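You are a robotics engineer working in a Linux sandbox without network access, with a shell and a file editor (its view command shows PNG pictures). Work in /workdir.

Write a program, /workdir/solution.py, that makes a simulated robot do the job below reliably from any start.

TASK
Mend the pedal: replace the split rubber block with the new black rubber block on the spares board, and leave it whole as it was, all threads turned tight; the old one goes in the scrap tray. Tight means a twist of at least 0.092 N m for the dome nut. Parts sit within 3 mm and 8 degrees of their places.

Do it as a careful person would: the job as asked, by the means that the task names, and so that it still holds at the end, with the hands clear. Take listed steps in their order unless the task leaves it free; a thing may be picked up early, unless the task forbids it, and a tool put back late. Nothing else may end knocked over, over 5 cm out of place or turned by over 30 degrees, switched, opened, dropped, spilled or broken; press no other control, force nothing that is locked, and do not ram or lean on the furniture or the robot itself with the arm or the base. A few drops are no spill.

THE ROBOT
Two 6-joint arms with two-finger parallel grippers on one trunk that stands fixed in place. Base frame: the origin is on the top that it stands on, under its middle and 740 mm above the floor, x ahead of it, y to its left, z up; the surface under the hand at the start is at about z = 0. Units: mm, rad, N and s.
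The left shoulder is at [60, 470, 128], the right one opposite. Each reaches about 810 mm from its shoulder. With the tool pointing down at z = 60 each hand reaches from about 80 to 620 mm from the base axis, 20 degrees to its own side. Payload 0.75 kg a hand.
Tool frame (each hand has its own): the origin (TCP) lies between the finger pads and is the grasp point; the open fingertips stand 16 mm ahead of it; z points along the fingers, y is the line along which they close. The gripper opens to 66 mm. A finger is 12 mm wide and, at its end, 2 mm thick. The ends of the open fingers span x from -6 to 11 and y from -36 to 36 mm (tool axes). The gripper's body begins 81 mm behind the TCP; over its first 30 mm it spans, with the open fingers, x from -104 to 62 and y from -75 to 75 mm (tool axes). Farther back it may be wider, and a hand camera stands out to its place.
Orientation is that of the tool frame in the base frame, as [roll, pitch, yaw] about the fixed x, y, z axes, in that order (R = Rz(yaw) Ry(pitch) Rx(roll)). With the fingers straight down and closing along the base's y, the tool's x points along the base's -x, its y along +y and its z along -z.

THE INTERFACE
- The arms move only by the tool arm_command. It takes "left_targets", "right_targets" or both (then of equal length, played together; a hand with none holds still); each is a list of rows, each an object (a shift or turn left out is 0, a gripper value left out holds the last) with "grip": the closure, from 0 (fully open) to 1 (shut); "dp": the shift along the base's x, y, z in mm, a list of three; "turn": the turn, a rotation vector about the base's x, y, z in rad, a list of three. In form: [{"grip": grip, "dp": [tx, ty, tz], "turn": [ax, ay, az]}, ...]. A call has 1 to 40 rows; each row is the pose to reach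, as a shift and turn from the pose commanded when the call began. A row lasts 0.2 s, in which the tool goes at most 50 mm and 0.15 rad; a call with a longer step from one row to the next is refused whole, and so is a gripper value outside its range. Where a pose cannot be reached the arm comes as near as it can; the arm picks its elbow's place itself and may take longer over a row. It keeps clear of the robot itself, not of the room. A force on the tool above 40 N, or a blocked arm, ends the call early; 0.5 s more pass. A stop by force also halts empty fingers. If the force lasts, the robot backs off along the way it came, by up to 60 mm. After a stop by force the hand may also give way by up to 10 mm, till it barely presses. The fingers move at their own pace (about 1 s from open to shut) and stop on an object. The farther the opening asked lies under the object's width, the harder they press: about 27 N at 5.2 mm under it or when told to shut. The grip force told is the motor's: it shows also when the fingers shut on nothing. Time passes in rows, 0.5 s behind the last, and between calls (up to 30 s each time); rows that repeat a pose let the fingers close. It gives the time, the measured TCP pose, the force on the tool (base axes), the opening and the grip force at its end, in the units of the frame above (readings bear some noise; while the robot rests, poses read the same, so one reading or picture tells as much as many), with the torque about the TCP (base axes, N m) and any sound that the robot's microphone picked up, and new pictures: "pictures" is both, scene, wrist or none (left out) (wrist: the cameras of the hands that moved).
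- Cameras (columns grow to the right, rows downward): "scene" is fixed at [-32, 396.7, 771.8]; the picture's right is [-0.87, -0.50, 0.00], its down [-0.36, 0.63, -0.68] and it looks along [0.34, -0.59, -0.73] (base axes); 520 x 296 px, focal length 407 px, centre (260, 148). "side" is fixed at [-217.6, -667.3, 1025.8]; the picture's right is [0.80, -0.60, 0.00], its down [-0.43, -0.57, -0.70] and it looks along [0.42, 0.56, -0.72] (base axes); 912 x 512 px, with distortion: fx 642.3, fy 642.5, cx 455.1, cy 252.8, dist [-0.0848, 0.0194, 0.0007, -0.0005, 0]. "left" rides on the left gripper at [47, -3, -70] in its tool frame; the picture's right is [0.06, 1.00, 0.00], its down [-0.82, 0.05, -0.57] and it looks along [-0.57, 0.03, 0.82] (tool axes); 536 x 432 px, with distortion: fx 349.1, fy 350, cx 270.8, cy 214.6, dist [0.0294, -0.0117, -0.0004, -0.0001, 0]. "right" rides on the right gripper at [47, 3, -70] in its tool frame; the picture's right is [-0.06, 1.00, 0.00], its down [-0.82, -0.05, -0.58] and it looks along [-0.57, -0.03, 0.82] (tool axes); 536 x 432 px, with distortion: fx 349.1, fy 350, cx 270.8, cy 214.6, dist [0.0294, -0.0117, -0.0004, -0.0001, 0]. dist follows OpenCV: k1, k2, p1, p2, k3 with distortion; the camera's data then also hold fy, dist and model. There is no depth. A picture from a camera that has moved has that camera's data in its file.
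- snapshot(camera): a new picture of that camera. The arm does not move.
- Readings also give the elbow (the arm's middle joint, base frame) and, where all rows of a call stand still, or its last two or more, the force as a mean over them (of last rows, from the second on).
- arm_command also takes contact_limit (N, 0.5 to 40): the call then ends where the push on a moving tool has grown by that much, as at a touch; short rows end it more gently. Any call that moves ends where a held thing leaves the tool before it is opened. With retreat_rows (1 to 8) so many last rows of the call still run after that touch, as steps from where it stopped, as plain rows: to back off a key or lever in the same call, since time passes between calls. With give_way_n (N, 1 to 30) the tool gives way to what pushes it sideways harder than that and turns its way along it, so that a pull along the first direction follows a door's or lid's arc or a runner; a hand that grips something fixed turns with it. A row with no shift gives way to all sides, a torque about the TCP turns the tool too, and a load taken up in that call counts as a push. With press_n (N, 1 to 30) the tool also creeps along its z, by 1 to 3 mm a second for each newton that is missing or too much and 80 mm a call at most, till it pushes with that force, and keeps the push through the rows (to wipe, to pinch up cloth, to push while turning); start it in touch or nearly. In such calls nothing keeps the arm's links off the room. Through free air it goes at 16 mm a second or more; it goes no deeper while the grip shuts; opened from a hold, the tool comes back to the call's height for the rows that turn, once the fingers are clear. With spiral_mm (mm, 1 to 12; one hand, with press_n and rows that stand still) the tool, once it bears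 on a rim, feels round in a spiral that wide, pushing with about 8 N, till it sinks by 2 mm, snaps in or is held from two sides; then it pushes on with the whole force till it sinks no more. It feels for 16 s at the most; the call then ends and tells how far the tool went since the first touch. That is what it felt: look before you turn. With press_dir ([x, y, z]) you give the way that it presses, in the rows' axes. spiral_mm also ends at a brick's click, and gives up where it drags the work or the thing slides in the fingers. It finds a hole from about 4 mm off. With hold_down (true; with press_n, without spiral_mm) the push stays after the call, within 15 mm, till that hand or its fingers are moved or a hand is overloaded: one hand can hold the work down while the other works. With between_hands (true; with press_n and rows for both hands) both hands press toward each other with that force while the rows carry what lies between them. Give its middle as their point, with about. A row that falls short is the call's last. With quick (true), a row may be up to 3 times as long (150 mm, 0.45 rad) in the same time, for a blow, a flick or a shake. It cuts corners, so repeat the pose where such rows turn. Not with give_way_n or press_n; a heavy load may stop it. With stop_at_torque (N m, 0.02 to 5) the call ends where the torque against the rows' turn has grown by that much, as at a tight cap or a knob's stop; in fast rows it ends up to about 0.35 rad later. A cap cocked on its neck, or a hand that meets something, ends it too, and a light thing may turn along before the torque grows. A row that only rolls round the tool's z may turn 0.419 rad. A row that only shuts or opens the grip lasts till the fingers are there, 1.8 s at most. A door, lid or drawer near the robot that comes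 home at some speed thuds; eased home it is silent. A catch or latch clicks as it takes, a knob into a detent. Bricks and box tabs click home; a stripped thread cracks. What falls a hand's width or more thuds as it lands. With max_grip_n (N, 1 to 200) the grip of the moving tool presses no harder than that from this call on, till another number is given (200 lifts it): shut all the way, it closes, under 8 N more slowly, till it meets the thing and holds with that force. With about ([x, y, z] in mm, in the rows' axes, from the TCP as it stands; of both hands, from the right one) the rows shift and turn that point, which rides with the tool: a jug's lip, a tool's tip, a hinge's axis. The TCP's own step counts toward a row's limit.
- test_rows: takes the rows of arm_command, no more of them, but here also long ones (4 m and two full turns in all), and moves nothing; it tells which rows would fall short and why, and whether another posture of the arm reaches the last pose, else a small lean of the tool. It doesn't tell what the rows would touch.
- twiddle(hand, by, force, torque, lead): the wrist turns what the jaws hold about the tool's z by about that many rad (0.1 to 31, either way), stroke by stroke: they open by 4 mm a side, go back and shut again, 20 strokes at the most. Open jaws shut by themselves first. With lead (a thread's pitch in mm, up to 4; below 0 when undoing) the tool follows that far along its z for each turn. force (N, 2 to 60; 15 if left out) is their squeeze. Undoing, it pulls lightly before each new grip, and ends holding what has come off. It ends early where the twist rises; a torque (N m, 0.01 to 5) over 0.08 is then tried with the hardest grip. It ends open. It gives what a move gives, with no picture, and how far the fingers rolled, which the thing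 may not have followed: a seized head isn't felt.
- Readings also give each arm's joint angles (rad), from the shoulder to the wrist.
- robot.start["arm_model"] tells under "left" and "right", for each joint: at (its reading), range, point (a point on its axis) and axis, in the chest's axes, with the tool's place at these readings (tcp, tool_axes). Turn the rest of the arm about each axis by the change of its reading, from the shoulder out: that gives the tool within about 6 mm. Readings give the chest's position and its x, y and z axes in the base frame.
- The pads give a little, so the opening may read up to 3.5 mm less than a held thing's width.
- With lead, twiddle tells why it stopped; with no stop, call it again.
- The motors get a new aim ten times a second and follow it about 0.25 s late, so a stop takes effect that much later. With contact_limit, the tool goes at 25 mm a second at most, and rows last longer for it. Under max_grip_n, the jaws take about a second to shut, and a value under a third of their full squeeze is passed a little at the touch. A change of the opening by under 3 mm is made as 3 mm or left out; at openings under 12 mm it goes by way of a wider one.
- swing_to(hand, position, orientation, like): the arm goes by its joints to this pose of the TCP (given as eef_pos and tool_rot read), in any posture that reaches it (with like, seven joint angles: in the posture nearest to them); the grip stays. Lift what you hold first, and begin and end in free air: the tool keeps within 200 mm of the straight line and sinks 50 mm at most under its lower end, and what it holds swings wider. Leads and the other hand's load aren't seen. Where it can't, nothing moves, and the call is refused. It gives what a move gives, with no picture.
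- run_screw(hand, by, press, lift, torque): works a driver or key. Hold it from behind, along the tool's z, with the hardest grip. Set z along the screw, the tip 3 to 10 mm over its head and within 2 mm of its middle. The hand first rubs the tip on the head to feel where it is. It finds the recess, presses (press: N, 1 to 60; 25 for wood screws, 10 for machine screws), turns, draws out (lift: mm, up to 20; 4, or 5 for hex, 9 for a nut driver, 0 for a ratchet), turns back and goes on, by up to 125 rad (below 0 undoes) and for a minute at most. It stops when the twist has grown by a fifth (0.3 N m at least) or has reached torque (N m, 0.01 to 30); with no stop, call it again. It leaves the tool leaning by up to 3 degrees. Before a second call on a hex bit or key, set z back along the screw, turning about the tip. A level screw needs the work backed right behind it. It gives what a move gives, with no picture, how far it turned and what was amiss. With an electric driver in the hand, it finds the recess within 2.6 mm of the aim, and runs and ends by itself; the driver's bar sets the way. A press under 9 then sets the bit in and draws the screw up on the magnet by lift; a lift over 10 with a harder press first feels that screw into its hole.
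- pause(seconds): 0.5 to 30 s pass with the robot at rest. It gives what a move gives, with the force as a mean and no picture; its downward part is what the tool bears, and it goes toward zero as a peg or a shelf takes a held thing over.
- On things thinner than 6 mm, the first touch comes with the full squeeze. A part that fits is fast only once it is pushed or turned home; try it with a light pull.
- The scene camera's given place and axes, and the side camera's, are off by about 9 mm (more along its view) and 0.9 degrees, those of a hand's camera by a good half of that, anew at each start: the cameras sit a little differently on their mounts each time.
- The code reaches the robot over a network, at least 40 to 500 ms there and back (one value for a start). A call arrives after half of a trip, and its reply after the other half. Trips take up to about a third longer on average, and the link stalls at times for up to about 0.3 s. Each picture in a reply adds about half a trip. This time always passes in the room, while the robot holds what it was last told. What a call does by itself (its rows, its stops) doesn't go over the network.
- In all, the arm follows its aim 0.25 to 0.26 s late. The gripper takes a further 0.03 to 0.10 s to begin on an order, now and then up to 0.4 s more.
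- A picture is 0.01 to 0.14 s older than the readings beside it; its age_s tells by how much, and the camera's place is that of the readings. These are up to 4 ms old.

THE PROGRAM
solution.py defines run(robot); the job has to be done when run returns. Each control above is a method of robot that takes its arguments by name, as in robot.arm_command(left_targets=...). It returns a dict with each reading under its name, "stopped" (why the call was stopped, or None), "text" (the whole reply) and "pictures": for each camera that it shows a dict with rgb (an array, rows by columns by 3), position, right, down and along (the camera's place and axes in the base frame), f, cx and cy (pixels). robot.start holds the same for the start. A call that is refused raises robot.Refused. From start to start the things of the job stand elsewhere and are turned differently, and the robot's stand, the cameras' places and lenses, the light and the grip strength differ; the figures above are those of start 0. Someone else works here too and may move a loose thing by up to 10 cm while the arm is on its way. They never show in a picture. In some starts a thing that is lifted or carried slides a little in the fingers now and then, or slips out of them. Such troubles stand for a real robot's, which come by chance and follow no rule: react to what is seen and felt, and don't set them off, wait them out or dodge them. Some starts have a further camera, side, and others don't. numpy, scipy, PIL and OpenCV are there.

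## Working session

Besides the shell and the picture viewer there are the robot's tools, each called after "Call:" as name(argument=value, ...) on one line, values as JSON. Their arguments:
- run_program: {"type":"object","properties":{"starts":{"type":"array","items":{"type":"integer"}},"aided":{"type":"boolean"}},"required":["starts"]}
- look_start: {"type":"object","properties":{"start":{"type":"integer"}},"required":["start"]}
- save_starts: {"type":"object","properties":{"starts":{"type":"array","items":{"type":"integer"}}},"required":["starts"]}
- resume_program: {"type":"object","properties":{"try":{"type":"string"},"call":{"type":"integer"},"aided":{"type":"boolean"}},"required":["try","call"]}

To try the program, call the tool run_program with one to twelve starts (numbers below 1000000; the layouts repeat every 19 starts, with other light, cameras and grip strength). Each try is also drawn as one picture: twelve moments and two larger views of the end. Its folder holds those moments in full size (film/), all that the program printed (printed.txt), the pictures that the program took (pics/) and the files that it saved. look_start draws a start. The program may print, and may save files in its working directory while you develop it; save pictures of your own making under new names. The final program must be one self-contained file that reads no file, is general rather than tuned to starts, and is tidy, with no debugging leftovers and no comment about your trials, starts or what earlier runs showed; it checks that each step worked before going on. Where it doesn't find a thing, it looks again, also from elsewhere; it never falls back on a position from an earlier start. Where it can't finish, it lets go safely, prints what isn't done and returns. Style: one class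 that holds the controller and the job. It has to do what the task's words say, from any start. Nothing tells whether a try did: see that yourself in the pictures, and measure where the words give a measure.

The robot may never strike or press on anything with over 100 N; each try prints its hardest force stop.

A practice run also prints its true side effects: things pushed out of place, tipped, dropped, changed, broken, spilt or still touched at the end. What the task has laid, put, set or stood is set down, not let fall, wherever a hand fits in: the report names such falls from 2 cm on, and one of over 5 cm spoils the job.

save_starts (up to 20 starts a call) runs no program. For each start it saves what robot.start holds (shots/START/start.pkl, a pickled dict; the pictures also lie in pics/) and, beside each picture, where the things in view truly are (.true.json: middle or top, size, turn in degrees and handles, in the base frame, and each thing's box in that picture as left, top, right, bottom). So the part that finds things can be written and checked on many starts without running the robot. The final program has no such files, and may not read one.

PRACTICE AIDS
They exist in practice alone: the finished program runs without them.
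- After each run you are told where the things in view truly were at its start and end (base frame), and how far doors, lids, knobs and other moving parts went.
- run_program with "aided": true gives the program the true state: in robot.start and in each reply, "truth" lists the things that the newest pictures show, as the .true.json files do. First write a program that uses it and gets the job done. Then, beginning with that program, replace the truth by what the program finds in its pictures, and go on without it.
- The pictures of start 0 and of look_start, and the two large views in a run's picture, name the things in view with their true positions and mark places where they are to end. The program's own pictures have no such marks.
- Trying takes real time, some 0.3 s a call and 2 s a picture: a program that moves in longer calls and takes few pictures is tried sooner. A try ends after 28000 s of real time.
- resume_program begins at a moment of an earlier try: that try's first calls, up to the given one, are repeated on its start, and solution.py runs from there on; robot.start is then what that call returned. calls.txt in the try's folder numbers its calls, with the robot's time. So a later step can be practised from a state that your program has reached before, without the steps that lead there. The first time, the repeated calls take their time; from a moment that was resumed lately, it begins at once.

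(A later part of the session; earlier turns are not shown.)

```bash
cd /workdir/my; sed -n 431,830p job.py
```

```text
        cover = self.fingers_in(view) + self.load_in(view)
        found = fit(view, self.pedal_shape(*without), self.pedal, (8, 8, 2, .01, .01, .04), cover, (12, 6, 3, 3),
                    flat(*self.pedal[:2, 3], 0, yaw_of(self.pedal)))
        self.note('pedal', round(found.score, 2), int(found.length), gap(found.pose @ flat(z=125), self.pedal @ flat(z=125)) * (1, 1, 1, 57, 57, 57))
        if found.length > 30:
            if found.score < .33:
                raise RuntimeError('the pedal is not where it was')
            self.pedal = found.pose

    def load_in(self, view):
        load = view.arm.load
        return placed(view.camera @ inv(view.arm.mount) @ load.pose, load.shape) if load else []

    def find_split_block(self):
        """Turns the pedal's frame so that its x points to the paler, perished block."""
        paler = []
        for view in self.views:
            light = np.log(view.rgb.mean(2) + 8)
            ends = [light[painted(view, placed(self.where(block), [solid(box(12, 12, -25, 15))]))
                          & ~painted(view, self.fingers_in(view) + self.scene(block, self.holder))]
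                    for block in (self.old, self.kept)]
            if min(map(len, ends)) > 60:
                paler.append(np.median(ends[0]) - np.median(ends[1]))
        self.note('paler', np.array(paler))
        if not paler or abs(np.median(paler)) < .2:
            raise RuntimeError('neither block looks split')
        if np.median(paler) < 0:
            self.pedal = self.pedal @ spun(Z, PI)
        self.kept.shape = BLOCK

    def support(self, point, thing):
        """The height of the top that a thing at this point stands on."""
        for below, height in ((self.holder, 35), (self.tray, 4), (self.board, 12)):
            if below.on and below is not thing and thing is not self.tray:
                if (placed(self.where(below), below.shape)[0].planes @ np.r_[point[:2], 3, 1] < 0).all():
                    return height
        return 0

    def screens(self, thing):
        """What may hide a loose thing, or be taken for it."""
        return self.scene(thing, self.board) + placed(self.pedal, FRAME)

    def fit_thing(self, view, thing, pose):
        """A thing's pose near a given one, with a score that is 0 if it doesn't look like being there."""
        level, hand = frame(pose[:3, 3]), self.fingers_in(view) + self.load_in(view)
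        if thing.on == 'pedal':
            spread, reaches, cover = (1, 1, 4, .02, .02, .15), (8, 4, 3), self.scene(thing)
        else:
            tilt = .005 + .04 * self.doubt
            spread, reaches = (8, 8, 1 + 2 * self.doubt, tilt, tilt, .15), (20, 12, 6, 3, 3)
            cover = [s for s in self.screens(thing) if s.tone != 'red']
        found = fit(view, placed(inv(level) @ pose, thing.shape), level, spread, hand + cover, reaches)
        pose = found.pose @ inv(level) @ pose
        if thing is self.tray:
            pose = flat(*pose[:2, 3], 0, yaw_of(pose))
        fill = filled(view, placed(pose, thing.shape), hand)
        self.note('fit', thing.name, round(found.score, 2), int(found.length), round(fill, 2), gap(found.pose, level) * (1, 1, 1, 57, 57, 57), pose[2, 2].round(1))
        coloured = thing.on == 'pedal' or fill > (.2 if thing is self.plate else .35)
        among_like_edges = thing is self.plate and thing.on == 'table' and self.support(pose[:3, 3], thing) == 35
        return Record(pose=pose, score=found.score * (found.length > 18 and coloured) - .2 * among_like_edges)

    def track(self, view, thing, poses=None, least=None):
        """Follows a thing in a picture from near by, or from the best of some poses; tells whether it is there."""
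        fits = [self.fit_thing(view, thing, pose) for pose in ([self.where(thing)] if poses is None else poses)]
        found = max(fits, key=lambda f: f.score, default=Record(score=0))
        usual = .24 if thing.shape is NUT else .2 if thing is self.tray else .47 if thing.on == 'pedal' else .34
        if found.score < (least or usual):
            return False
        if thing.on != 'pedal':
            thing.pose = found.pose
        elif thing.shape is NUT:
            thing.pose = flat(*thing.pose[:3, 3], yaw_of(inv(self.pedal) @ found.pose))
        else:
            thing.pose = inv(self.pedal) @ found.pose
        return True

    def examine(self, view, thing):
        """Makes out in a close picture which way up a loose nut or the plate rests, and tells whether it is there."""
        middle = carry(thing.pose, Z * 7)
        foot = flat(*middle[:2], self.support(middle, thing), yaw_of(thing.pose))
        yaws = [np.arange(0, period - .01, PI / 9) if thing.shape is NUT else [0] for period in (HEX, HEX, 2 * PI)]
        return self.track(view, thing, [foot @ spun(Z, yaw) @ rest for rest, some in zip(thing.rests, yaws)
                                        for yaw in some], .3)

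    def see(self, view, thing):
        if thing.on == 'pedal':
            self.see_pedal(view)
        elif not self.track(view, thing):
            raise RuntimeError(f'the {thing.name} is not where it was')

    def look_at(self, point, distance, which=0, across=0 * X):
        """A picture of a point from one of the handiest viewpoints, if need be from farther off.

        across: a direction that is better seen from the side.
        """
        def awkward(q):
            T = forward(arm.shoulder, q)
            return 8 * T[2, 2] + .3 * abs(q[5]) + 3 * abs(T[:3, 0] @ across)

        arms = sorted(self.arms, key=lambda arm: (arm.load is not None, norm(point - arm.shoulder)))
        for farther, arm in itertools.product((1, 1.5, 2.2), arms):
            choice = sorted(self.viewpoints(arm, point, np.array([1, 1.22]) * distance * farther, 20), key=awkward)
            for q in (choice[which % len(choice):] + choice)[:6] if choice else []:
                if self.route(arm, q):
                    self.use(arm)
                    self.travel(arm, q, None if arm.load else 66)
                    return self.look(arm)
        raise RuntimeError('no hand gets a view')

    def find_pedal(self):
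        for which in range(3):
            if which == 2:
                self.locate_pedal(self.survey())
            found = self.fit_pedal(self.look_at(carry(self.pedal, Z * 80), 265, 5 * which))
            if found:
                self.pedal, self.holder.sure = flat(*found.pose[:2, 3], 0, yaw_of(found.pose)), True
                return
        raise RuntimeError('the pedal is not to be seen')

    def inspect(self, thing, point):
        """Looks closely for a thing round a point of the table, and tells whether it is there."""
        view = self.look_at(point, 195, self.tries)
        before, last = (thing.on, thing.pose), self.where(thing)
        poses = [last] if thing.on == 'table' else []
        cover = self.fingers_in(view) + self.load_in(view) + self.screens(thing)
        for m in match(view, thing.shape, thing.rests, cover):
            ray = view.camera[:3, 3] - m.pose[:3, 3]
            raised = [(height, frame(ray / ray[2] * height) @ m.pose) for height in (35, 12, 4, 0)]
            resting = next((T for height, T in raised if self.support(T[:3, 3], thing) == height), m.pose)
            poses.append(facing(resting, last))
            self.note('match', round(m.overlap, 2), round(m.share, 2), poses[-1][:3, 3], m.pose[2, 2].round(1))
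        if thing is self.plate:  # on the holder it mirrors the blue, and only its edges show it
            spots = itertools.product(range(-24, 25, 8), (-30, 30), [35], (-.2, 0, .2))
            poses += [self.pedal @ flat(*spot) @ rest for spot in spots for rest in thing.rests]
        thing.on, poses = 'table', [pose for pose in poses if norm(pose[:2, 3] - point[:2]) < 130]
        least = .15 if thing.shape is NUT else .3 if thing is self.plate else thing.hold and .44 - .02 * self.tries
        found = self.track(view, thing, poses, least)
        if found and thing.shape is NUT:
            found = self.examine(self.look_at(thing.pose[:3, 3], 135, self.tries), thing)
        if found and thing is self.plate:
            found = self.examine(self.look_at(thing.pose[:3, 3], 150, self.tries, thing.pose[:3, 0]), thing)
        if not found:
            thing.on, thing.pose = before
        return found

    def guesses(self, thing):
        """Points round which a thing may be: where it was last, then where new pictures suggest."""
        def was_taken(point):
            return not self.free[cell_of(point)] and not self.support(point, thing)

        if thing.on:
            spot = self.where(thing)[:3, 3]
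            yield np.r_[spot[:2], self.support(spot, thing) + thing.rests[0][2, 3]]
        for fresh in (False, True)[bool(thing.on):]:
            views = self.survey() if fresh else self.views
            points = [pose[:3, 3] for pose in self.candidates(views, thing.shape, thing.rests, self.screens(thing))]
            yield from (sorted(points, key=was_taken) if thing.on else points)[:3]

    def find(self, thing):
        """Makes sure where the pedal is, and a thing: on its rod or anywhere on the table."""
        if not self.holder.sure:
            self.find_pedal()
        if not thing.sure and thing.on == 'pedal':
            view = self.look_at(self.where(thing)[:3, 3], 150, self.tries)
            self.see_pedal(view, thing)
            thing.sure = self.track(view, thing)
        thing.sure = thing.sure or any(self.inspect(thing, point) for point in self.guesses(thing))
        if not thing.sure:
            raise RuntimeError(f'the {thing.name} is not to be seen')

    # ------------------------------------------------------------ holding things

    def take(self, arm, thing):
        """Notes that a thing is now square between the fingers."""
        T = inv(self.tool(arm)) @ self.where(thing)
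        face = T[:3, np.argmax(np.abs(T[1, :3]))]
        R = turn(np.cross(face * np.sign(face[1]), Y))
        thing.pose, thing.on, arm.load = frame(T[:3, 3] * (1, 0, 1), R @ T[:3, :3]), 'arm', thing

    def leave(self, arm):
        """Notes that the held thing is now on its rod, if it is over it, or else on the table."""
        thing, T = arm.load, self.where(arm.load)
        thing.pose, thing.on, arm.load = T, 'table', None
        T = inv(self.pedal) @ T
        if norm(gap(T, thing.seat)[:2]) < 6:
            thing.pose, thing.on = flat(*thing.seat[:3, 3], yaw_of(T)), 'pedal'

    def holds(self, arm, thing):
        return -3.6 < self.width(arm) - thing.hold.across < (6 if thing.on == 'table' or arm.load else 2.5)

    def see_load(self, view):
        """Measures how the held thing lies between the fingers, in which it may have slid or swung."""
        thing, pinch = view.arm.load, flat(z=TIP - 4)
        if not self.holds(view.arm, thing):
            raise RuntimeError(f'the {thing.name} has slipped out')
        there, inside = view.camera @ inv(view.arm.mount) @ pinch, inv(pinch) @ thing.pose
        shape = placed(np.diag([1, thing.hold.squashed, 1, 1]) @ inside, thing.shape)
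        cover = self.fingers_in(view)
        spread = (2, .3, 2, .005, .02 if thing.shape is NUT else .06, .01)
        found = fit(view, shape, there, spread, cover, (12, 6, 3, 3))
        if found.score < .42:
            moves = itertools.product((-4, 0, 4), (-6, 0, 6), (-.4, -.2, 0, .2, .4))
            other = max((fit(view, shape, there @ frame((x, 0, z), turn(Y * swung)), spread, cover, (12, 6, 3, 3))
                         for x, z, swung in moves), key=lambda f: f.score * (f.length > found.length / 2))
            self.note('other', round(found.score, 2), round(other.score, 2))
            found = other if other.score > max(found.score + .15, .42) else found
        self.note('load', round(found.score, 2), int(found.length), untwist(inv(there) @ found.pose) * (1, 1, 1, 57, 57, 57))
        thing.pose = pinch @ inv(there) @ found.pose @ inside

    def strain(self, arm, thing, pose, lift, on_rod):
        """How awkward it is for an arm to hold a thing at a pose and to rise from it; infinite if it cannot."""
        give = .12 if thing.shape is NUT else .01 if on_rod else .05
        postures = [self.posture(arm, flat(z=z) @ pose, give) for z in (0, lift)]
        if any(q is None for q in postures):
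            return np.inf
        blind = on_rod * 10 * max(0, .72 + (pose @ arm.mount)[2, 2])
        return blind + 5 * (1 + pose[2, 2]) + sum(.002 * q[5] ** 2 + max(0, .9 - q[2]) ** 2 for q in postures)

    def crowding(self, pose, thing, least=6., width=None):
        """A cost for the hand's lack of room round a thing at that pose; infinite if it has too little."""
        width = thing.hold.opening if width is None else width
        scene, tips = self.obstacles(thing), placed(pose, fingers(width))
        if apart(tips, TABLE) < 0 or apart(tips, scene) < 1.5:
            return np.inf
        body = placed(pose, hand_body(width))
        room, corners = apart(body, scene + ARM_FEET + TABLE), np.vstack([s.points for s in body])
        over_clutter = not self.free[cell_of(corners[corners[:, 2] < 50])].all()
        return max(0, 22 - room) / 5 + 2 * over_clutter if room > least else np.inf

    def best_goal(self, arm, thing, held, place, bound=np.inf):
        """The strain and the pose of the easiest of a place's goals for a thing held like that; or None."""
        base = self.where(place.base) if place.base else flat()
        tools = base @ np.array(place.goals) @ inv(held)
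        least = place.costs + 5 * (1 + tools[:, 2, 2])
        best = bound, None
        for k in np.argsort(least):
            if least[k] < best[0] - .02 and -tools[k, 2, 2] > np.cos(place.steepest + .1):
                strain = place.costs[k] + self.strain(arm, thing, tools[k], place.entry + 12, place.entry > 0)
                if strain < best[0]:
                    strain += self.crowding(tools[k], thing, 8 if place.base else 20)
                if strain < best[0]:
                    best = strain, place.goals[k]
        return None if best[1] is None else best

    def lift_for(self, thing):
        return ROD_TOP + 12 - thing.pose[2, 3] - thing.hold.foot if thing.on == 'pedal' else 25

    def grasps(self, thing, there, askew=PI):
        """Ways to grasp a thing at a pose, the plainest first: a cost, the thing's twin, and the tool's pose on that.

        askew: the largest angle between the fingers and the thing's own downward direction.
        """
        hold, loose, ways, choices = thing.hold, thing.on != 'pedal', [], []
        if abs(there[2, 2]) > .7:
            pinch = frame(hold.under) @ spun(X, PI) if there[2, 2] < 0 and hold.under else flat(z=hold.pinch)
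            for twin, side, (k, makeshift), lean in itertools.product(
                    hold.twins, hold.sides, enumerate([flat()] + loose * hold.makeshifts),
                    (0, .2, -.2, .4, -.4, .6, -.6, .75, -.75)):
                ways.append((1.5 * (k > 0), twin, side @ pinch @ makeshift @ pointing_down(0 * Z, 0, lean)))
        else:
            skews = np.arange(12) * PI / 6 if thing.shape is NUT else (0, PI)
            for twin, skew, lean in itertools.product(hold.twins[:1 if thing.shape is NUT else 2], skews,
                                                      (0, .3, -.3, .52, -.52, .62, -.62, .7, -.7)):
                T = there @ twin
                tool = pointing_down(carry(T, Z * hold.pinch), np.arctan2(T[1, 2], T[0, 2]) + skew, lean)
                ways.append((2 * abs(np.sin(skew)), twin, inv(T) @ tool @ flat(x=-3.5)))
        tilts = (0, -1, 1) if loose and thing is not self.plate else (0,)
        for (cost, twin, grasp), tilt, depth in itertools.product(ways, tilts, (hold.depth, hold.depth / 3)):
            grasp = grasp @ spun(X, .25 * tilt) @ flat(z=depth - TIP)
            if (there @ twin @ grasp)[2, 2] < -.7 and -grasp[2, 2] >= np.cos(askew):
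                cost += 2 * abs(tilt) + 1 - depth / hold.depth + self.doubt * self.dice.random() / 2
                choices.append((cost, twin, grasp))
        return sorted(choices, key=lambda choice: choice[0])

    def can_grasp(self, thing, there, askew=PI):
        """Whether a plain grasp would get at a loose thing at that pose."""
        tools = (there @ twin @ grasp for cost, twin, grasp in self.grasps(thing, there, askew) if cost < 2)
        return any(min(self.strain(arm, thing, tool, 25, False) for arm in self.arms) < np.inf
                   and self.crowding(tool, thing, 15) < np.inf for tool in tools)

    def best_grasp(self, thing, place):
        """The arm, the twin of the thing and the tool's pose on it that best take it to a place; or None."""
        there, best, goals = self.where(thing), (np.inf, None), {}
        for cost, twin, grasp in self.grasps(thing, there):
            tool = there @ twin @ grasp
            if cost + 5 * (1 + tool[2, 2]) < best[0]:
                cost += self.crowding(tool, thing)
            for arm in self.arms * bool(cost + 5 * (1 + tool[2, 2]) < best[0]):
                strain = cost + self.strain(arm, thing, tool, self.lift_for(thing), thing.on == 'pedal')
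                key = arm.name, (grasp.round(3) + 0.).tobytes()
                if strain < best[0] - .05 and key not in goals:
                    goals[key] = self.best_goal(arm, thing, inv(grasp), place, best[0] - strain)
                if goals.get(key) and strain + goals[key][0] < best[0]:
                    best = strain + goals[key][0], (arm, twin, grasp)
        return best[1]

    def best_drag(self, thing):
        """The arm, its tool's pose on top of a thing, and the shift that best bring the thing into the open."""
        shape, scene = placed(thing.pose, thing.shape), self.obstacles(thing)
        top = np.r_[shape[0].points[:, :2].mean(0), shape[0].points[:, 2].max() + 2]

        def room(shift):
            return min(apart(placed(frame(shift), shape), scene), 50)

        shifts = [turn(Z * k * PI / 8) @ X * far for k in range(16) for far in (30, 60, 90)]
        shifts = [shift for shift in shifts if on_table(top + shift)
                  and min(room(shift * k / 6) for k in range(1, 7)) > min(room(0 * X), 4) - 2 - self.tries]
        tools = [pointing_down(top, k * PI / 6, lean) @ spun(X, tilt) @ flat(z=-TIP)
                 for k in range(12) for lean in (0, .3, -.3, .6, -.6) for tilt in (0, .3, -.3, .55, -.55)]
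        tools = sorted(((self.crowding(T, thing, width=0) + 5 * T[2, 2], T) for T in tools), key=lambda way: way[0])
        shifts.sort(key=lambda shift: norm(shift) / 8 - room(shift))
        for shift in sorted(shifts, key=lambda shift: not self.can_grasp(thing, frame(shift) @ thing.pose)):
            for (cost, T), arm in itertools.product(tools, self.arms):
                way = [frame(shift * share) @ T for share in (0, .5, 1)] + [frame(shift) @ T @ flat(z=-45)]
                if cost < np.inf and all(self.strain(arm, thing, pose, 25, False)
                                         + self.crowding(pose, thing, width=0) < np.inf for pose in way):
                    return arm, T, shift
        raise RuntimeError(f'no hand gets at the {thing.name}')

    def use(self, arm):
        """Gets the other arm out of the way."""
        for other in self.arms:
            if other is not arm and norm(self.joints(other) - self.home(other)) > .2:
                self.travel(other, self.home(other))

    def come_to(self, arm, thing, target, width):
        """Brings the fingers to a thing, looking on the way. target() is the tool's pose there."""
        self.use(arm)
        self.travel(arm, self.reach(arm, target() @ flat(z=-50)), thing.hold.opening)
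        for back in (50, 25):
            self.go(arm, target() @ flat(z=-back), near=2, tries=2)
            self.see(self.look(arm), thing)
        if width != thing.hold.opening:
            self.grip(arm, width)
        self.go(arm, target(), step=8)

    def close_on(self, arm, thing):
        self.grip(arm, 0)
        if not self.holds(arm, thing):
            thing.sure = False
            raise RuntimeError(f'the fingers missed the {thing.name}')

    def rise(self, arm, by, step=6., until=None):
        self.follow(arm, self.line(arm, self.joints(arm), flat(z=by) @ self.tool(arm), step), until=until)

    def pick(self, arm, thing, grasp):
        self.come_to(arm, thing, lambda: self.where(thing) @ grasp, thing.hold.opening)
        self.see(self.look(arm), thing)
        self.close_on(arm, thing)
        lift = self.lift_for(thing)
        self.take(arm, thing)
        self.rise(arm, lift)

    def drag(self, thing):
        """Drags a loose thing that no grasp gets at into the open, with the shut fingertips on its top."""
        arm, tool, shift = self.best_drag(thing)
        self.note('drag', arm.name, shift, rotvec((tool @ spun(Y, PI))[:3, :3]))
        offset = inv(thing.pose) @ tool
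        self.come_to(arm, thing, lambda: thing.pose @ offset, 0)
        pressed = flat(z=-8) @ self.tool(arm)
        down = self.line(arm, self.joints(arm), pressed, 3)
        thing.pose, thing.sure = frame(shift) @ thing.pose, False
        self.follow(arm, down + self.line(arm, down[-1], frame(shift) @ pressed, 5))
        self.withdraw(arm, 45)

    def hover(self, arm, place, goal):
        """Brings the held thing just over its goal, looking on the way. Gives the goal in the base frame."""
        def there():
            return self.where(place.base) @ goal if place.base else goal

        def tool(height):
            return flat(z=place.entry + height) @ there() @ inv(arm.load.pose)

        self.use(arm)
        aside = frame(tool(22)[:3, 0] * (-25, -25, 0)) @ tool(22)
        hides_rod = place.entry > 20 and self.room(arm, [self.reach(arm, aside)]) > 9
        start = aside if hides_rod else tool(22)
        if norm(gap(self.tool(arm), start)[:3]) > 40:
            self.travel(arm, self.reach(arm, start))
        if hides_rod:
            self.go(arm, aside, near=3, step=8, tries=2)
            self.see_pedal(self.look(arm))
        for height, near in ((22, 2), (5, .7), (5, .7), (5, .7)):
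            self.go(arm, tool(height), near=near, step=8)
            view = self.look(arm)
            self.see_load(view)
            if place.base and not hides_rod:
                self.see(view, place.base)
            off = gap(self.tool(arm), tool(5))
            self.note('hover', off * (1, 1, 1, 57, 57, 57))
            if norm(off[:2]) < (.8 if place.entry else 4) and height == 5:
                break
        return there()

    def lower(self, arm, pose, step=2.):
        """Lowers the held thing toward a pose, and tells by how much it stays above."""
        self.follow(arm, self.line(arm, self.joints(arm), pose @ inv(arm.load.pose), step))
        off = gap(self.where(arm.load), pose)
        self.note('lower', off * (1, 1, 1, 57, 57, 57), self.reading[arm.name + '_wrist_force'])
        return off[2]
```

```bash
cd /workdir/my; sed -n 831,1211p job.py
```

```text
    def thread(self, arm, place, goal):
        """Gets the held thing onto the end of its rod, feeling round for the hole if it stays on the rim."""
        depth = 20 if place.entry > 20 else 7
        for _ in range(4):
            there = self.hover(arm, place, goal)
            target, sank = flat(z=place.entry - depth) @ there, False
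            if self.lower(arm, target) > depth / 2 + 1.3:
                self.follow(arm, [self.joints(arm)] * 2, until='', press_n=4, spiral_mm=3, press_dir=[0, 0, -1])
                sank = 'it sank' in (self.reading['stopped'] or '')
                self.note('felt', gap(self.where(arm.load), target) * (1, 1, 1, 57, 57, 57))
            off = gap(self.where(arm.load), target)
            if off[2] < depth / 2 + (3.5 if sank else 2) and norm(off[:2]) < 4.5:
                return there
            self.rise(arm, 21 + depth - off[2])
        raise RuntimeError(f'the {arm.load.name} does not go onto its rod')

    def withdraw(self, arm, by=35):
        self.follow(arm, self.line(arm, self.joints(arm), self.tool(arm) @ flat(z=-by), 8))

    def ease(self, arm):
        """Takes the arm's push off a thing that it has set down, so that the opening fingers don't sink."""
        for _ in range(3):
            if self.reading[arm.name + '_wrist_force'][2] > 8:
                self.rise(arm, .5)

    def put(self, arm, place, goal):
        thing = arm.load
        goal = (self.thread if place.entry else self.hover)(arm, place, goal)
        blocked = gap(self.where(thing), goal)[2] > 12 and self.lower(arm, flat(z=4) @ goal, 5) > 25
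        if blocked or not 0 < place.entry <= 7 and self.lower(arm, flat(z=-3) @ goal) > 10:
            self.free[norm(CELLS - goal[:3, 3] * (1, 1, 0), axis=2) < 40] = 0
            raise RuntimeError(f'something is in the {thing.name}\'s way')
        if not place.entry:
            self.ease(arm)
        self.leave(arm)
        self.grip(arm, thing.hold.opening)
        self.withdraw(arm)
        view, thing.sure = self.look(arm), False
        if thing.on == 'pedal':
            self.see_pedal(view, thing)
        thing.sure = (self.examine if thing.shape is NUT and thing.on == 'table' else self.track)(view, thing)
        if not thing.sure:
            raise RuntimeError(f'the {thing.name} is not where it was put')

    def hand_over(self, giver):
        """Turns the held plate over: the other hand takes it from the opposite side."""
        thing, taker = giver.load, next(arm for arm in self.arms if arm is not giver)
        meeting = {arm.name: frame((250, 0, 300), np.c_[Z, -arm.side * X, -arm.side * Y]) for arm in self.arms}
        self.use(giver)
        self.travel(giver, self.reach(giver, meeting[giver.name] @ flat(z=-100)))
        self.travel(taker, self.reach(taker, meeting[taker.name] @ flat(z=-100)), 66)
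        self.go(giver, meeting[giver.name] @ flat(z=-TIP), near=5)
        self.see_load(self.look(giver))
        pose = self.where(thing)
        straight = pointing_down(Z * (thing.hold.pinch - thing.hold.depth + TIP))
        grasp = max((side @ straight for side in thing.hold.sides), key=lambda grasp: (pose @ grasp)[2, 0])
        for back in (50, 22):
            self.go(taker, pose @ grasp @ flat(z=-back), near=2, tries=2)
            view = self.look(taker)
            found = fit(view, thing.shape, pose, (8, 8, 8, .05, .05, .05), self.fingers_in(view), (20, 12, 6, 3, 3))
            self.note('pass', round(found.score, 2), int(found.length), untwist(inv(pose) @ found.pose) * (1, 1, 1, 57, 57, 57))
            pose = found.pose if found.score > .3 else pose
        self.go(taker, pose @ grasp, step=8, near=1.5, tries=2)
        self.close_on(taker, thing)
        giver.load, taker.load, thing.pose = None, thing, inv(self.tool(taker)) @ pose
        self.take(taker, thing)
        self.grip(giver, 66)
        for arm in (giver, taker):
            self.withdraw(arm, 80)

    def bring(self, thing, place):
        """Takes a thing to a place, by way of the table if one grasp won't do."""
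        for _ in range(5):
            self.find(thing)
            if place.base:
                self.find(place.base)
            if thing.on != 'arm':
                choice = self.best_grasp(thing, place) or self.best_grasp(thing, self.free_place(thing, place))
                if choice is None and thing.on == 'table':
                    self.drag(thing)
                    continue
                if choice is None:
                    break
                arm, twin, grasp = choice
                thing.pose = thing.pose @ twin
                self.note('grasp', thing.name, arm.name, rotvec((grasp @ spun(Y, PI))[:3, :3]), grasp[:3, 3])
                self.pick(arm, thing, grasp)
            if thing is self.plate and thing.pose[2, 2] > 0:
                self.hand_over(self.holder_of(thing))
            arm = self.holder_of(thing)
            goal = self.best_goal(arm, thing, thing.pose, place)
            if goal:
                return self.put(arm, place, goal[1])
            self.note('relay')
            self.set_down(arm, place)
        raise RuntimeError(f'there is no way to take the {thing.name} to its place')

    def set_down(self, arm, onward=None):
        place = self.free_place(arm.load, onward)
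        goal = self.best_goal(arm, arm.load, arm.load.pose, place)
        if goal is None:
            raise RuntimeError(f'there is no room for the {arm.load.name}')
        self.put(arm, place, goal[1])

    # ------------------------------------------------------------ places

    def tray_place(self):
        """A place has goals, relative to its base, with their costs. A rod ends `entry` above the goal."""
        spots = [(x, y) for x in (-30, 0, 30) for y in (-15, 0, 15)]
        yaws = np.arange(8) * PI / 4
        return Record(base=self.tray, goals=[flat(x, y, 4 + 33, yaw) for x, y in spots for yaw in yaws],
                      costs=np.repeat(norm(spots, axis=1) / 300, len(yaws)), entry=0., steepest=1.)

    def free_place(self, thing, onward=None):
        """Spots of bare table, the better the roomier and the nearer to the pedal.

        onward: the place where the thing goes next; the arm nearest to it has to reach the spot.
        """
        def distance(points):
            return np.min([(points @ s.planes[:, :3].T + s.planes[:, 3]).max(-1) for s in self.scene(thing)], axis=0)

        ways = [(0, thing.rests[0])]
        if thing.shape is NUT:
            ways += [(1, flat(z=2) @ spun(X, tilt)) for tilt in (.35, -.35)]
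        if thing.shape is NUT and self.where(thing)[2, 2] < -.7:
            ways.append((5, flat(z=9) @ spun(Y, 1.9) @ flat(z=-7)))
        elif max((self.where(thing) @ twin)[2, 2] for twin in thing.hold.twins) < .7:
            ways.append((5, thing.rests[-1]))
        poses = np.array([flat(*spot, k * PI / 4) for spot in CELLS[::5, ::5][self.free[::5, ::5] > 20]
                          for k in range(8)]).reshape(-1, 4, 4)
        spots, corners = poses[:, :3, 3], thing.shape[0].points[::2]
        spans = {arm.name: norm((spots - arm.shoulder)[:, :2], axis=1) for arm in self.arms}
        awkward = norm(spots - self.pedal[:3, 3], axis=1) / 500 - np.minimum(distance(spots + Z * 115), 115) / 150
        awkward += np.maximum(260 - np.minimum(*spans.values()), 0) / 40 + self.doubt * self.dice.random(len(spots))
        if onward and onward.base:
            arm = self.nearer_arm(self.where(onward.base) @ onward.goals[0])
            awkward += np.maximum(spans[arm.name] - 530, 0) / 60
        goals, costs = [], []
        for cost, way in ways:
            under = carry(way, np.vstack([corners, corners / 2, 0 * Z])) * (1, 1, 0) + Z / 2
            under = under @ poses[:, :3, :3].transpose(0, 2, 1) + spots[:, None]
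            room = np.minimum(distance(under) - 12, self.free[cell_of(under)]).min(1)
            cost = cost + awkward - np.minimum(room, 45) / 100
            order = np.argsort(cost)
            best = sorted({k for span in spans.values() for k in order[((room > 12) & (span < 560))[order]][:160]})
            if abs(way[2, 2]) < .5:
                best = [k for k in best[::3] if self.can_grasp(thing, poses[k] @ way, .96)]
            goals += list(poses[best] @ way)
            costs += list(cost[best])
        if not goals:
            raise RuntimeError(f'there is no room for the {thing.name}')
        return Record(base=None, goals=goals, costs=np.array(costs) - min(costs), entry=0., steepest=1.)

    def rod_place(self, thing):
        goals = [thing.seat @ twin for twin in thing.hold.twins if twin[2, 2] > 0]
        return Record(base=self.holder, goals=goals, costs=np.zeros(len(goals)),
                      entry=ROD_TOP - thing.seat[2, 3] - thing.hold.foot, steepest=.4 if thing.shape is NUT else .7)

    def nearer_arm(self, pose):
        return min(self.arms, key=lambda arm: norm(pose[:3, 3] - arm.shoulder))

    # ------------------------------------------------------------ the nuts

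    def wrench(self, arm, nut, roll):
        """The tool's pose on a nut that is on its rod, with the last joint at roll."""
        hold = nut.hold
        q = self.reach(arm, pointing_down(carry(self.where(nut), Z * (hold.pinch - hold.depth + TIP))))
        T = forward(arm.shoulder, np.r_[q[:5], roll])
        return frame(carry(self.where(nut), Z * hold.pinch), T[:3, :3]) @ flat(z=hold.depth - TIP)

    def free_roll(self, arm, nut):
        """The widest range of the last joint in which the hand turns freely on a nut."""
        rolls, scene = np.linspace(-2.85, 2.85, 39), self.scene(nut)
        free = [apart(placed(self.wrench(arm, nut, roll), hand_body(nut.hold.opening)), scene) > 16 for roll in rolls]
        runs = [[roll for roll, _ in run] for clear, run in itertools.groupby(zip(rolls, free), lambda pair: pair[1])
                if clear]
        run = max(runs, key=len, default=[])
        if len(run) < 10:
            raise RuntimeError(f'there is no room to turn the {nut.name}')
        return run[0], run[-1]

    def on_flats(self, arm, nut, limits):
        """The angle of the last joint, just inside the first limit, at which the fingers face the nut's flats."""
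        turned = yaw_of(inv(self.wrench(arm, nut, limits[0])) @ self.where(nut))
        way = np.sign(limits[1] - limits[0])
        return limits[0] + way * (way * turned % HEX)

    def come_to_nut(self, nut, way):
        """Gives the arm whose open fingers are now round the nut, and its limits for turning that way."""
        self.find(nut)
        arm = self.nearer_arm(self.where(nut))
        limits = self.free_roll(arm, nut)[::way]
        self.come_to(arm, nut, lambda: self.wrench(arm, nut, self.on_flats(arm, nut, limits)), nut.hold.opening)
        return arm, limits

    def grip_nut(self, arm, nut, limits):
        """Takes a new grip on a nut, at the first limit of the last joint."""
        for _ in range(3):
            if self.width(arm) < nut.hold.opening - 4:
                self.grip(arm, nut.hold.opening)
            roll = self.on_flats(arm, nut, limits)
            self.follow(arm, self.roll(self.joints(arm), roll))
            pose = self.wrench(arm, nut, roll)
            if norm(gap(pose, self.tool(arm))[:3]) > 1.5:
                self.go(arm, pose, near=1.5, tries=3)
            self.close_on(arm, nut)
            if gap(self.tool(arm), pose)[2] < 4:
                break

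    def turn_nut(self, arm, nut, to, step=.4, **options):
        """Turns the gripped nut till the last joint is at an angle, and tells whether it got there."""
        q = self.joints(arm)
        through = self.follow(arm, self.roll(q, to, step), **options)
        angle = q[5] - self.joints(arm)[5]
        height = np.clip(nut.pose[2, 3] + angle / (2 * PI) * PITCH, NUT_SEAT, NUT_FREE)
        nut.pose = flat(*nut.seat[:2, 3], height, yaw_of(nut.pose) + angle)
        return through

    def undo(self, nut):
        """Unscrews a nut, and ends holding it over its rod."""
        arm, limits = self.come_to_nut(nut, -1)
        turns = (NUT_FREE - nut.pose[2, 3]) / PITCH + .35
        while turns > -4:
            self.grip_nut(arm, nut, limits)
            turns -= (self.joints(arm)[5] - limits[1]) / (2 * PI)
            self.turn_nut(arm, nut, limits[1])
            self.note('undo', nut.pose[2, 3], self.reading[arm.name + '_wrist_force'], self.width(arm))
            if turns < 0:
                before = self.tool(arm)
                self.rise(arm, 28, 4, until='left the tool')
                self.note('pull', gap(self.tool(arm), before), self.reading[arm.name + '_wrist_force'], self.width(arm))
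                if self.tool(arm)[2, 3] - before[2, 3] > 15 and self.holds(arm, nut):
                    nut.pose = inv(self.pedal) @ self.tool(arm) @ inv(before) @ self.where(nut)
                    return self.take(arm, nut)
                if self.holds(arm, nut):
                    self.follow(arm, self.line(arm, self.joints(arm), before, 4))
        raise RuntimeError(f'the {nut.name} does not come off')

    def pull_on(self, arm, nut, limits):
        """Turns a nut on a little with a new grip, and gives the twist that this took."""
        roll = min(self.joints(arm)[5] - .7, limits[1] - HEX - .3)
        self.grip_nut(arm, nut, (max(roll, limits[0]), limits[1]))
        twists = []
        for _ in range(3):
            self.turn_nut(arm, nut, self.joints(arm)[5] + .07, .05)
            twists.append(self.reading[arm.name + '_wrist_torque'][2])
        self.note('twist', twists, self.width(arm))
        if np.mean(twists) > FIRM:
            nut.pose = nut.pose @ spun(Z, .14)
        return np.mean(twists)

    def do_up(self, nut):
        """Screws a nut down till it is tight, and gives the twist; None if it jams or finds no thread."""
        arm, limits = self.come_to_nut(nut, 1)
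        snug, twists, turns = nut.pose[2, 3] < NUT_SEAT + 1.5, [0, 0], 0
        while min(twists[-2:]) < (FIRM if len(twists) < 12 else TIGHT) and turns < 11 and len(twists) < 18:
            if snug:
                twists.append(self.pull_on(arm, nut, limits))
                snug = twists[-1] > FIRM / 2
            else:
                self.grip_nut(arm, nut, limits)
                turns += (limits[1] - self.joints(arm)[5]) / (2 * PI)
                snug = not self.turn_nut(arm, nut, limits[1], .4 if nut.pose[2, 3] > NUT_SEAT + 2 else .2,
                                         until='torque', stop_at_torque=.11)
                self.note('do up', nut.pose[2, 3], snug, self.reading[arm.name + '_wrist_torque'][2], self.width(arm))
        self.grip(arm, nut.hold.opening)
        self.withdraw(arm)
        return twists[-1] if nut.pose[2, 3] < NUT_SEAT + 1.2 and min(twists[-2:]) >= TIGHT else None

    # ------------------------------------------------------------ the steps

    def take_off(self, thing):
        """Takes a nut or the plate off the pedal, and sets it down on the table."""
        self.find(thing)
        if thing.on == 'pedal' and thing.shape is NUT:
            self.undo(thing)
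        if thing.on == 'arm':
            self.set_down(self.holder_of(thing), self.rod_place(thing))
        elif thing.on == 'pedal':
            self.bring(thing, self.free_place(thing, self.rod_place(thing)))

    def scrap(self, thing):
        for _ in range(2):
            self.find(thing)
            self.find(self.tray)
            if thing.on == 'table' and self.support(thing.pose[:3, 3], thing) == 4:
                return
            self.bring(thing, self.tray_place())
        raise RuntimeError(f'the {thing.name} does not stay in the tray')

    def put_on(self, thing):
        """Sets a block or the plate on its rods, and checks that it sits there."""
        for _ in range(3):
            self.find(thing)
            if thing.on == 'pedal':
                offs = [gap(thing.pose, goal) for goal in self.rod_place(thing).goals]
                if any(norm(off[:3]) < 3 and norm(off[3:]) < .12 for off in offs):
                    thing.pose = flat(*thing.seat[:3, 3], yaw_of(thing.pose))
                    return
            self.bring(thing, self.rod_place(thing))
        raise RuntimeError(f'the {thing.name} does not sit right')

    def fasten(self, nut):
        self.find(nut)
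        if nut.on != 'pedal':
            self.bring(nut, self.rod_place(nut))
            nut.pose = flat(*nut.seat[:3, 3], yaw_of(nut.pose))
        twist = self.do_up(nut)
        if twist is None:
            self.undo(nut)
            raise RuntimeError(f'the {nut.name} did not run down its thread')
        print(f'The {nut.name} is tight at about {twist:.2f} N m.')

    def recover(self, *subjects):
        """After a mishap with these things: notes what is lost, lifts the hands clear and doubts what it knew."""
        self.reading = self.robot.pause(seconds=.5)
        for arm in self.arms:
            if arm.load and not self.holds(arm, arm.load):
                arm.load.sure = False
                self.leave(arm)
            if not arm.load:
                self.grip(arm, max(22, self.width(arm) + 6) if self.width(arm) < 55 else 66)
            if self.tool(arm)[2, 3] < 225:
                self.rise(arm, 235 - self.tool(arm)[2, 3], 8)
            self.reset(arm, self.motors(arm)[0])
        self.holder.sure = False
        for thing in self.things:
            thing.sure &= thing.on != 'table'
        for thing in subjects if self.doubt else ():
            thing.sure = thing.on == 'arm'

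    def attempt(self, step, *things):
        """Runs a step till it works, and tells whether it did."""
        for self.tries in range(7):
            try:
                if self.tries:
                    self.recover(*things)
                step(*things)
                return True
            except (RuntimeError, ValueError, self.robot.Refused) as trouble:
                self.note('TROUBLE', trouble)
                print(f'Trouble: {trouble}.')
        return False

    def let_go(self, arm):
        """Lowers the held thing where the hand is till it touches something, and opens."""
        bottom = min(s.points[:, 2].min() for s in placed(self.tool(arm), self.hand(arm)))
        path = self.line(arm, self.joints(arm), flat(z=-bottom) @ self.tool(arm), 5)
        self.follow(arm, path, until='', contact_limit=15)
        opening = arm.load.hold.opening
        self.leave(arm)
        self.grip(arm, opening)
        self.withdraw(arm)

    def clear_off(self):
        """Sets down what is still held, and takes both hands away from the work."""
        for arm in self.arms:
            if arm.load:
                (self.set_down if self.tries < 3 else self.let_go)(arm)
        for arm in self.arms:
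            if norm(self.joints(arm) - self.home(arm)) > .2:
                self.travel(arm, self.home(arm))

    def run(self):
        first, second = self.nuts
        steps = [('find the pedal', self.get_ready),
                 ('find the scrap tray', self.find, self.tray),
                 ('find the new block', self.find, self.new),
                 ('take off the first nut', self.take_off, first),
                 ('take off the second nut', self.take_off, second),
                 ('take off the end plate', self.take_off, self.plate),
                 ('put the split block in the tray', self.scrap, self.old),
                 ('fit the new block', self.put_on, self.new),
                 ('fit the end plate', self.put_on, self.plate),
                 ('fasten the second nut', self.fasten, second),
                 ('fasten the first nut', self.fasten, first)]
        while steps and self.attempt(*steps[0][1:]):
            del steps[0]
        self.attempt(self.clear_off)
        print('Not done: ' + '; '.join(step[0] for step in steps) + '.' if steps else 'The pedal is mended.')
```

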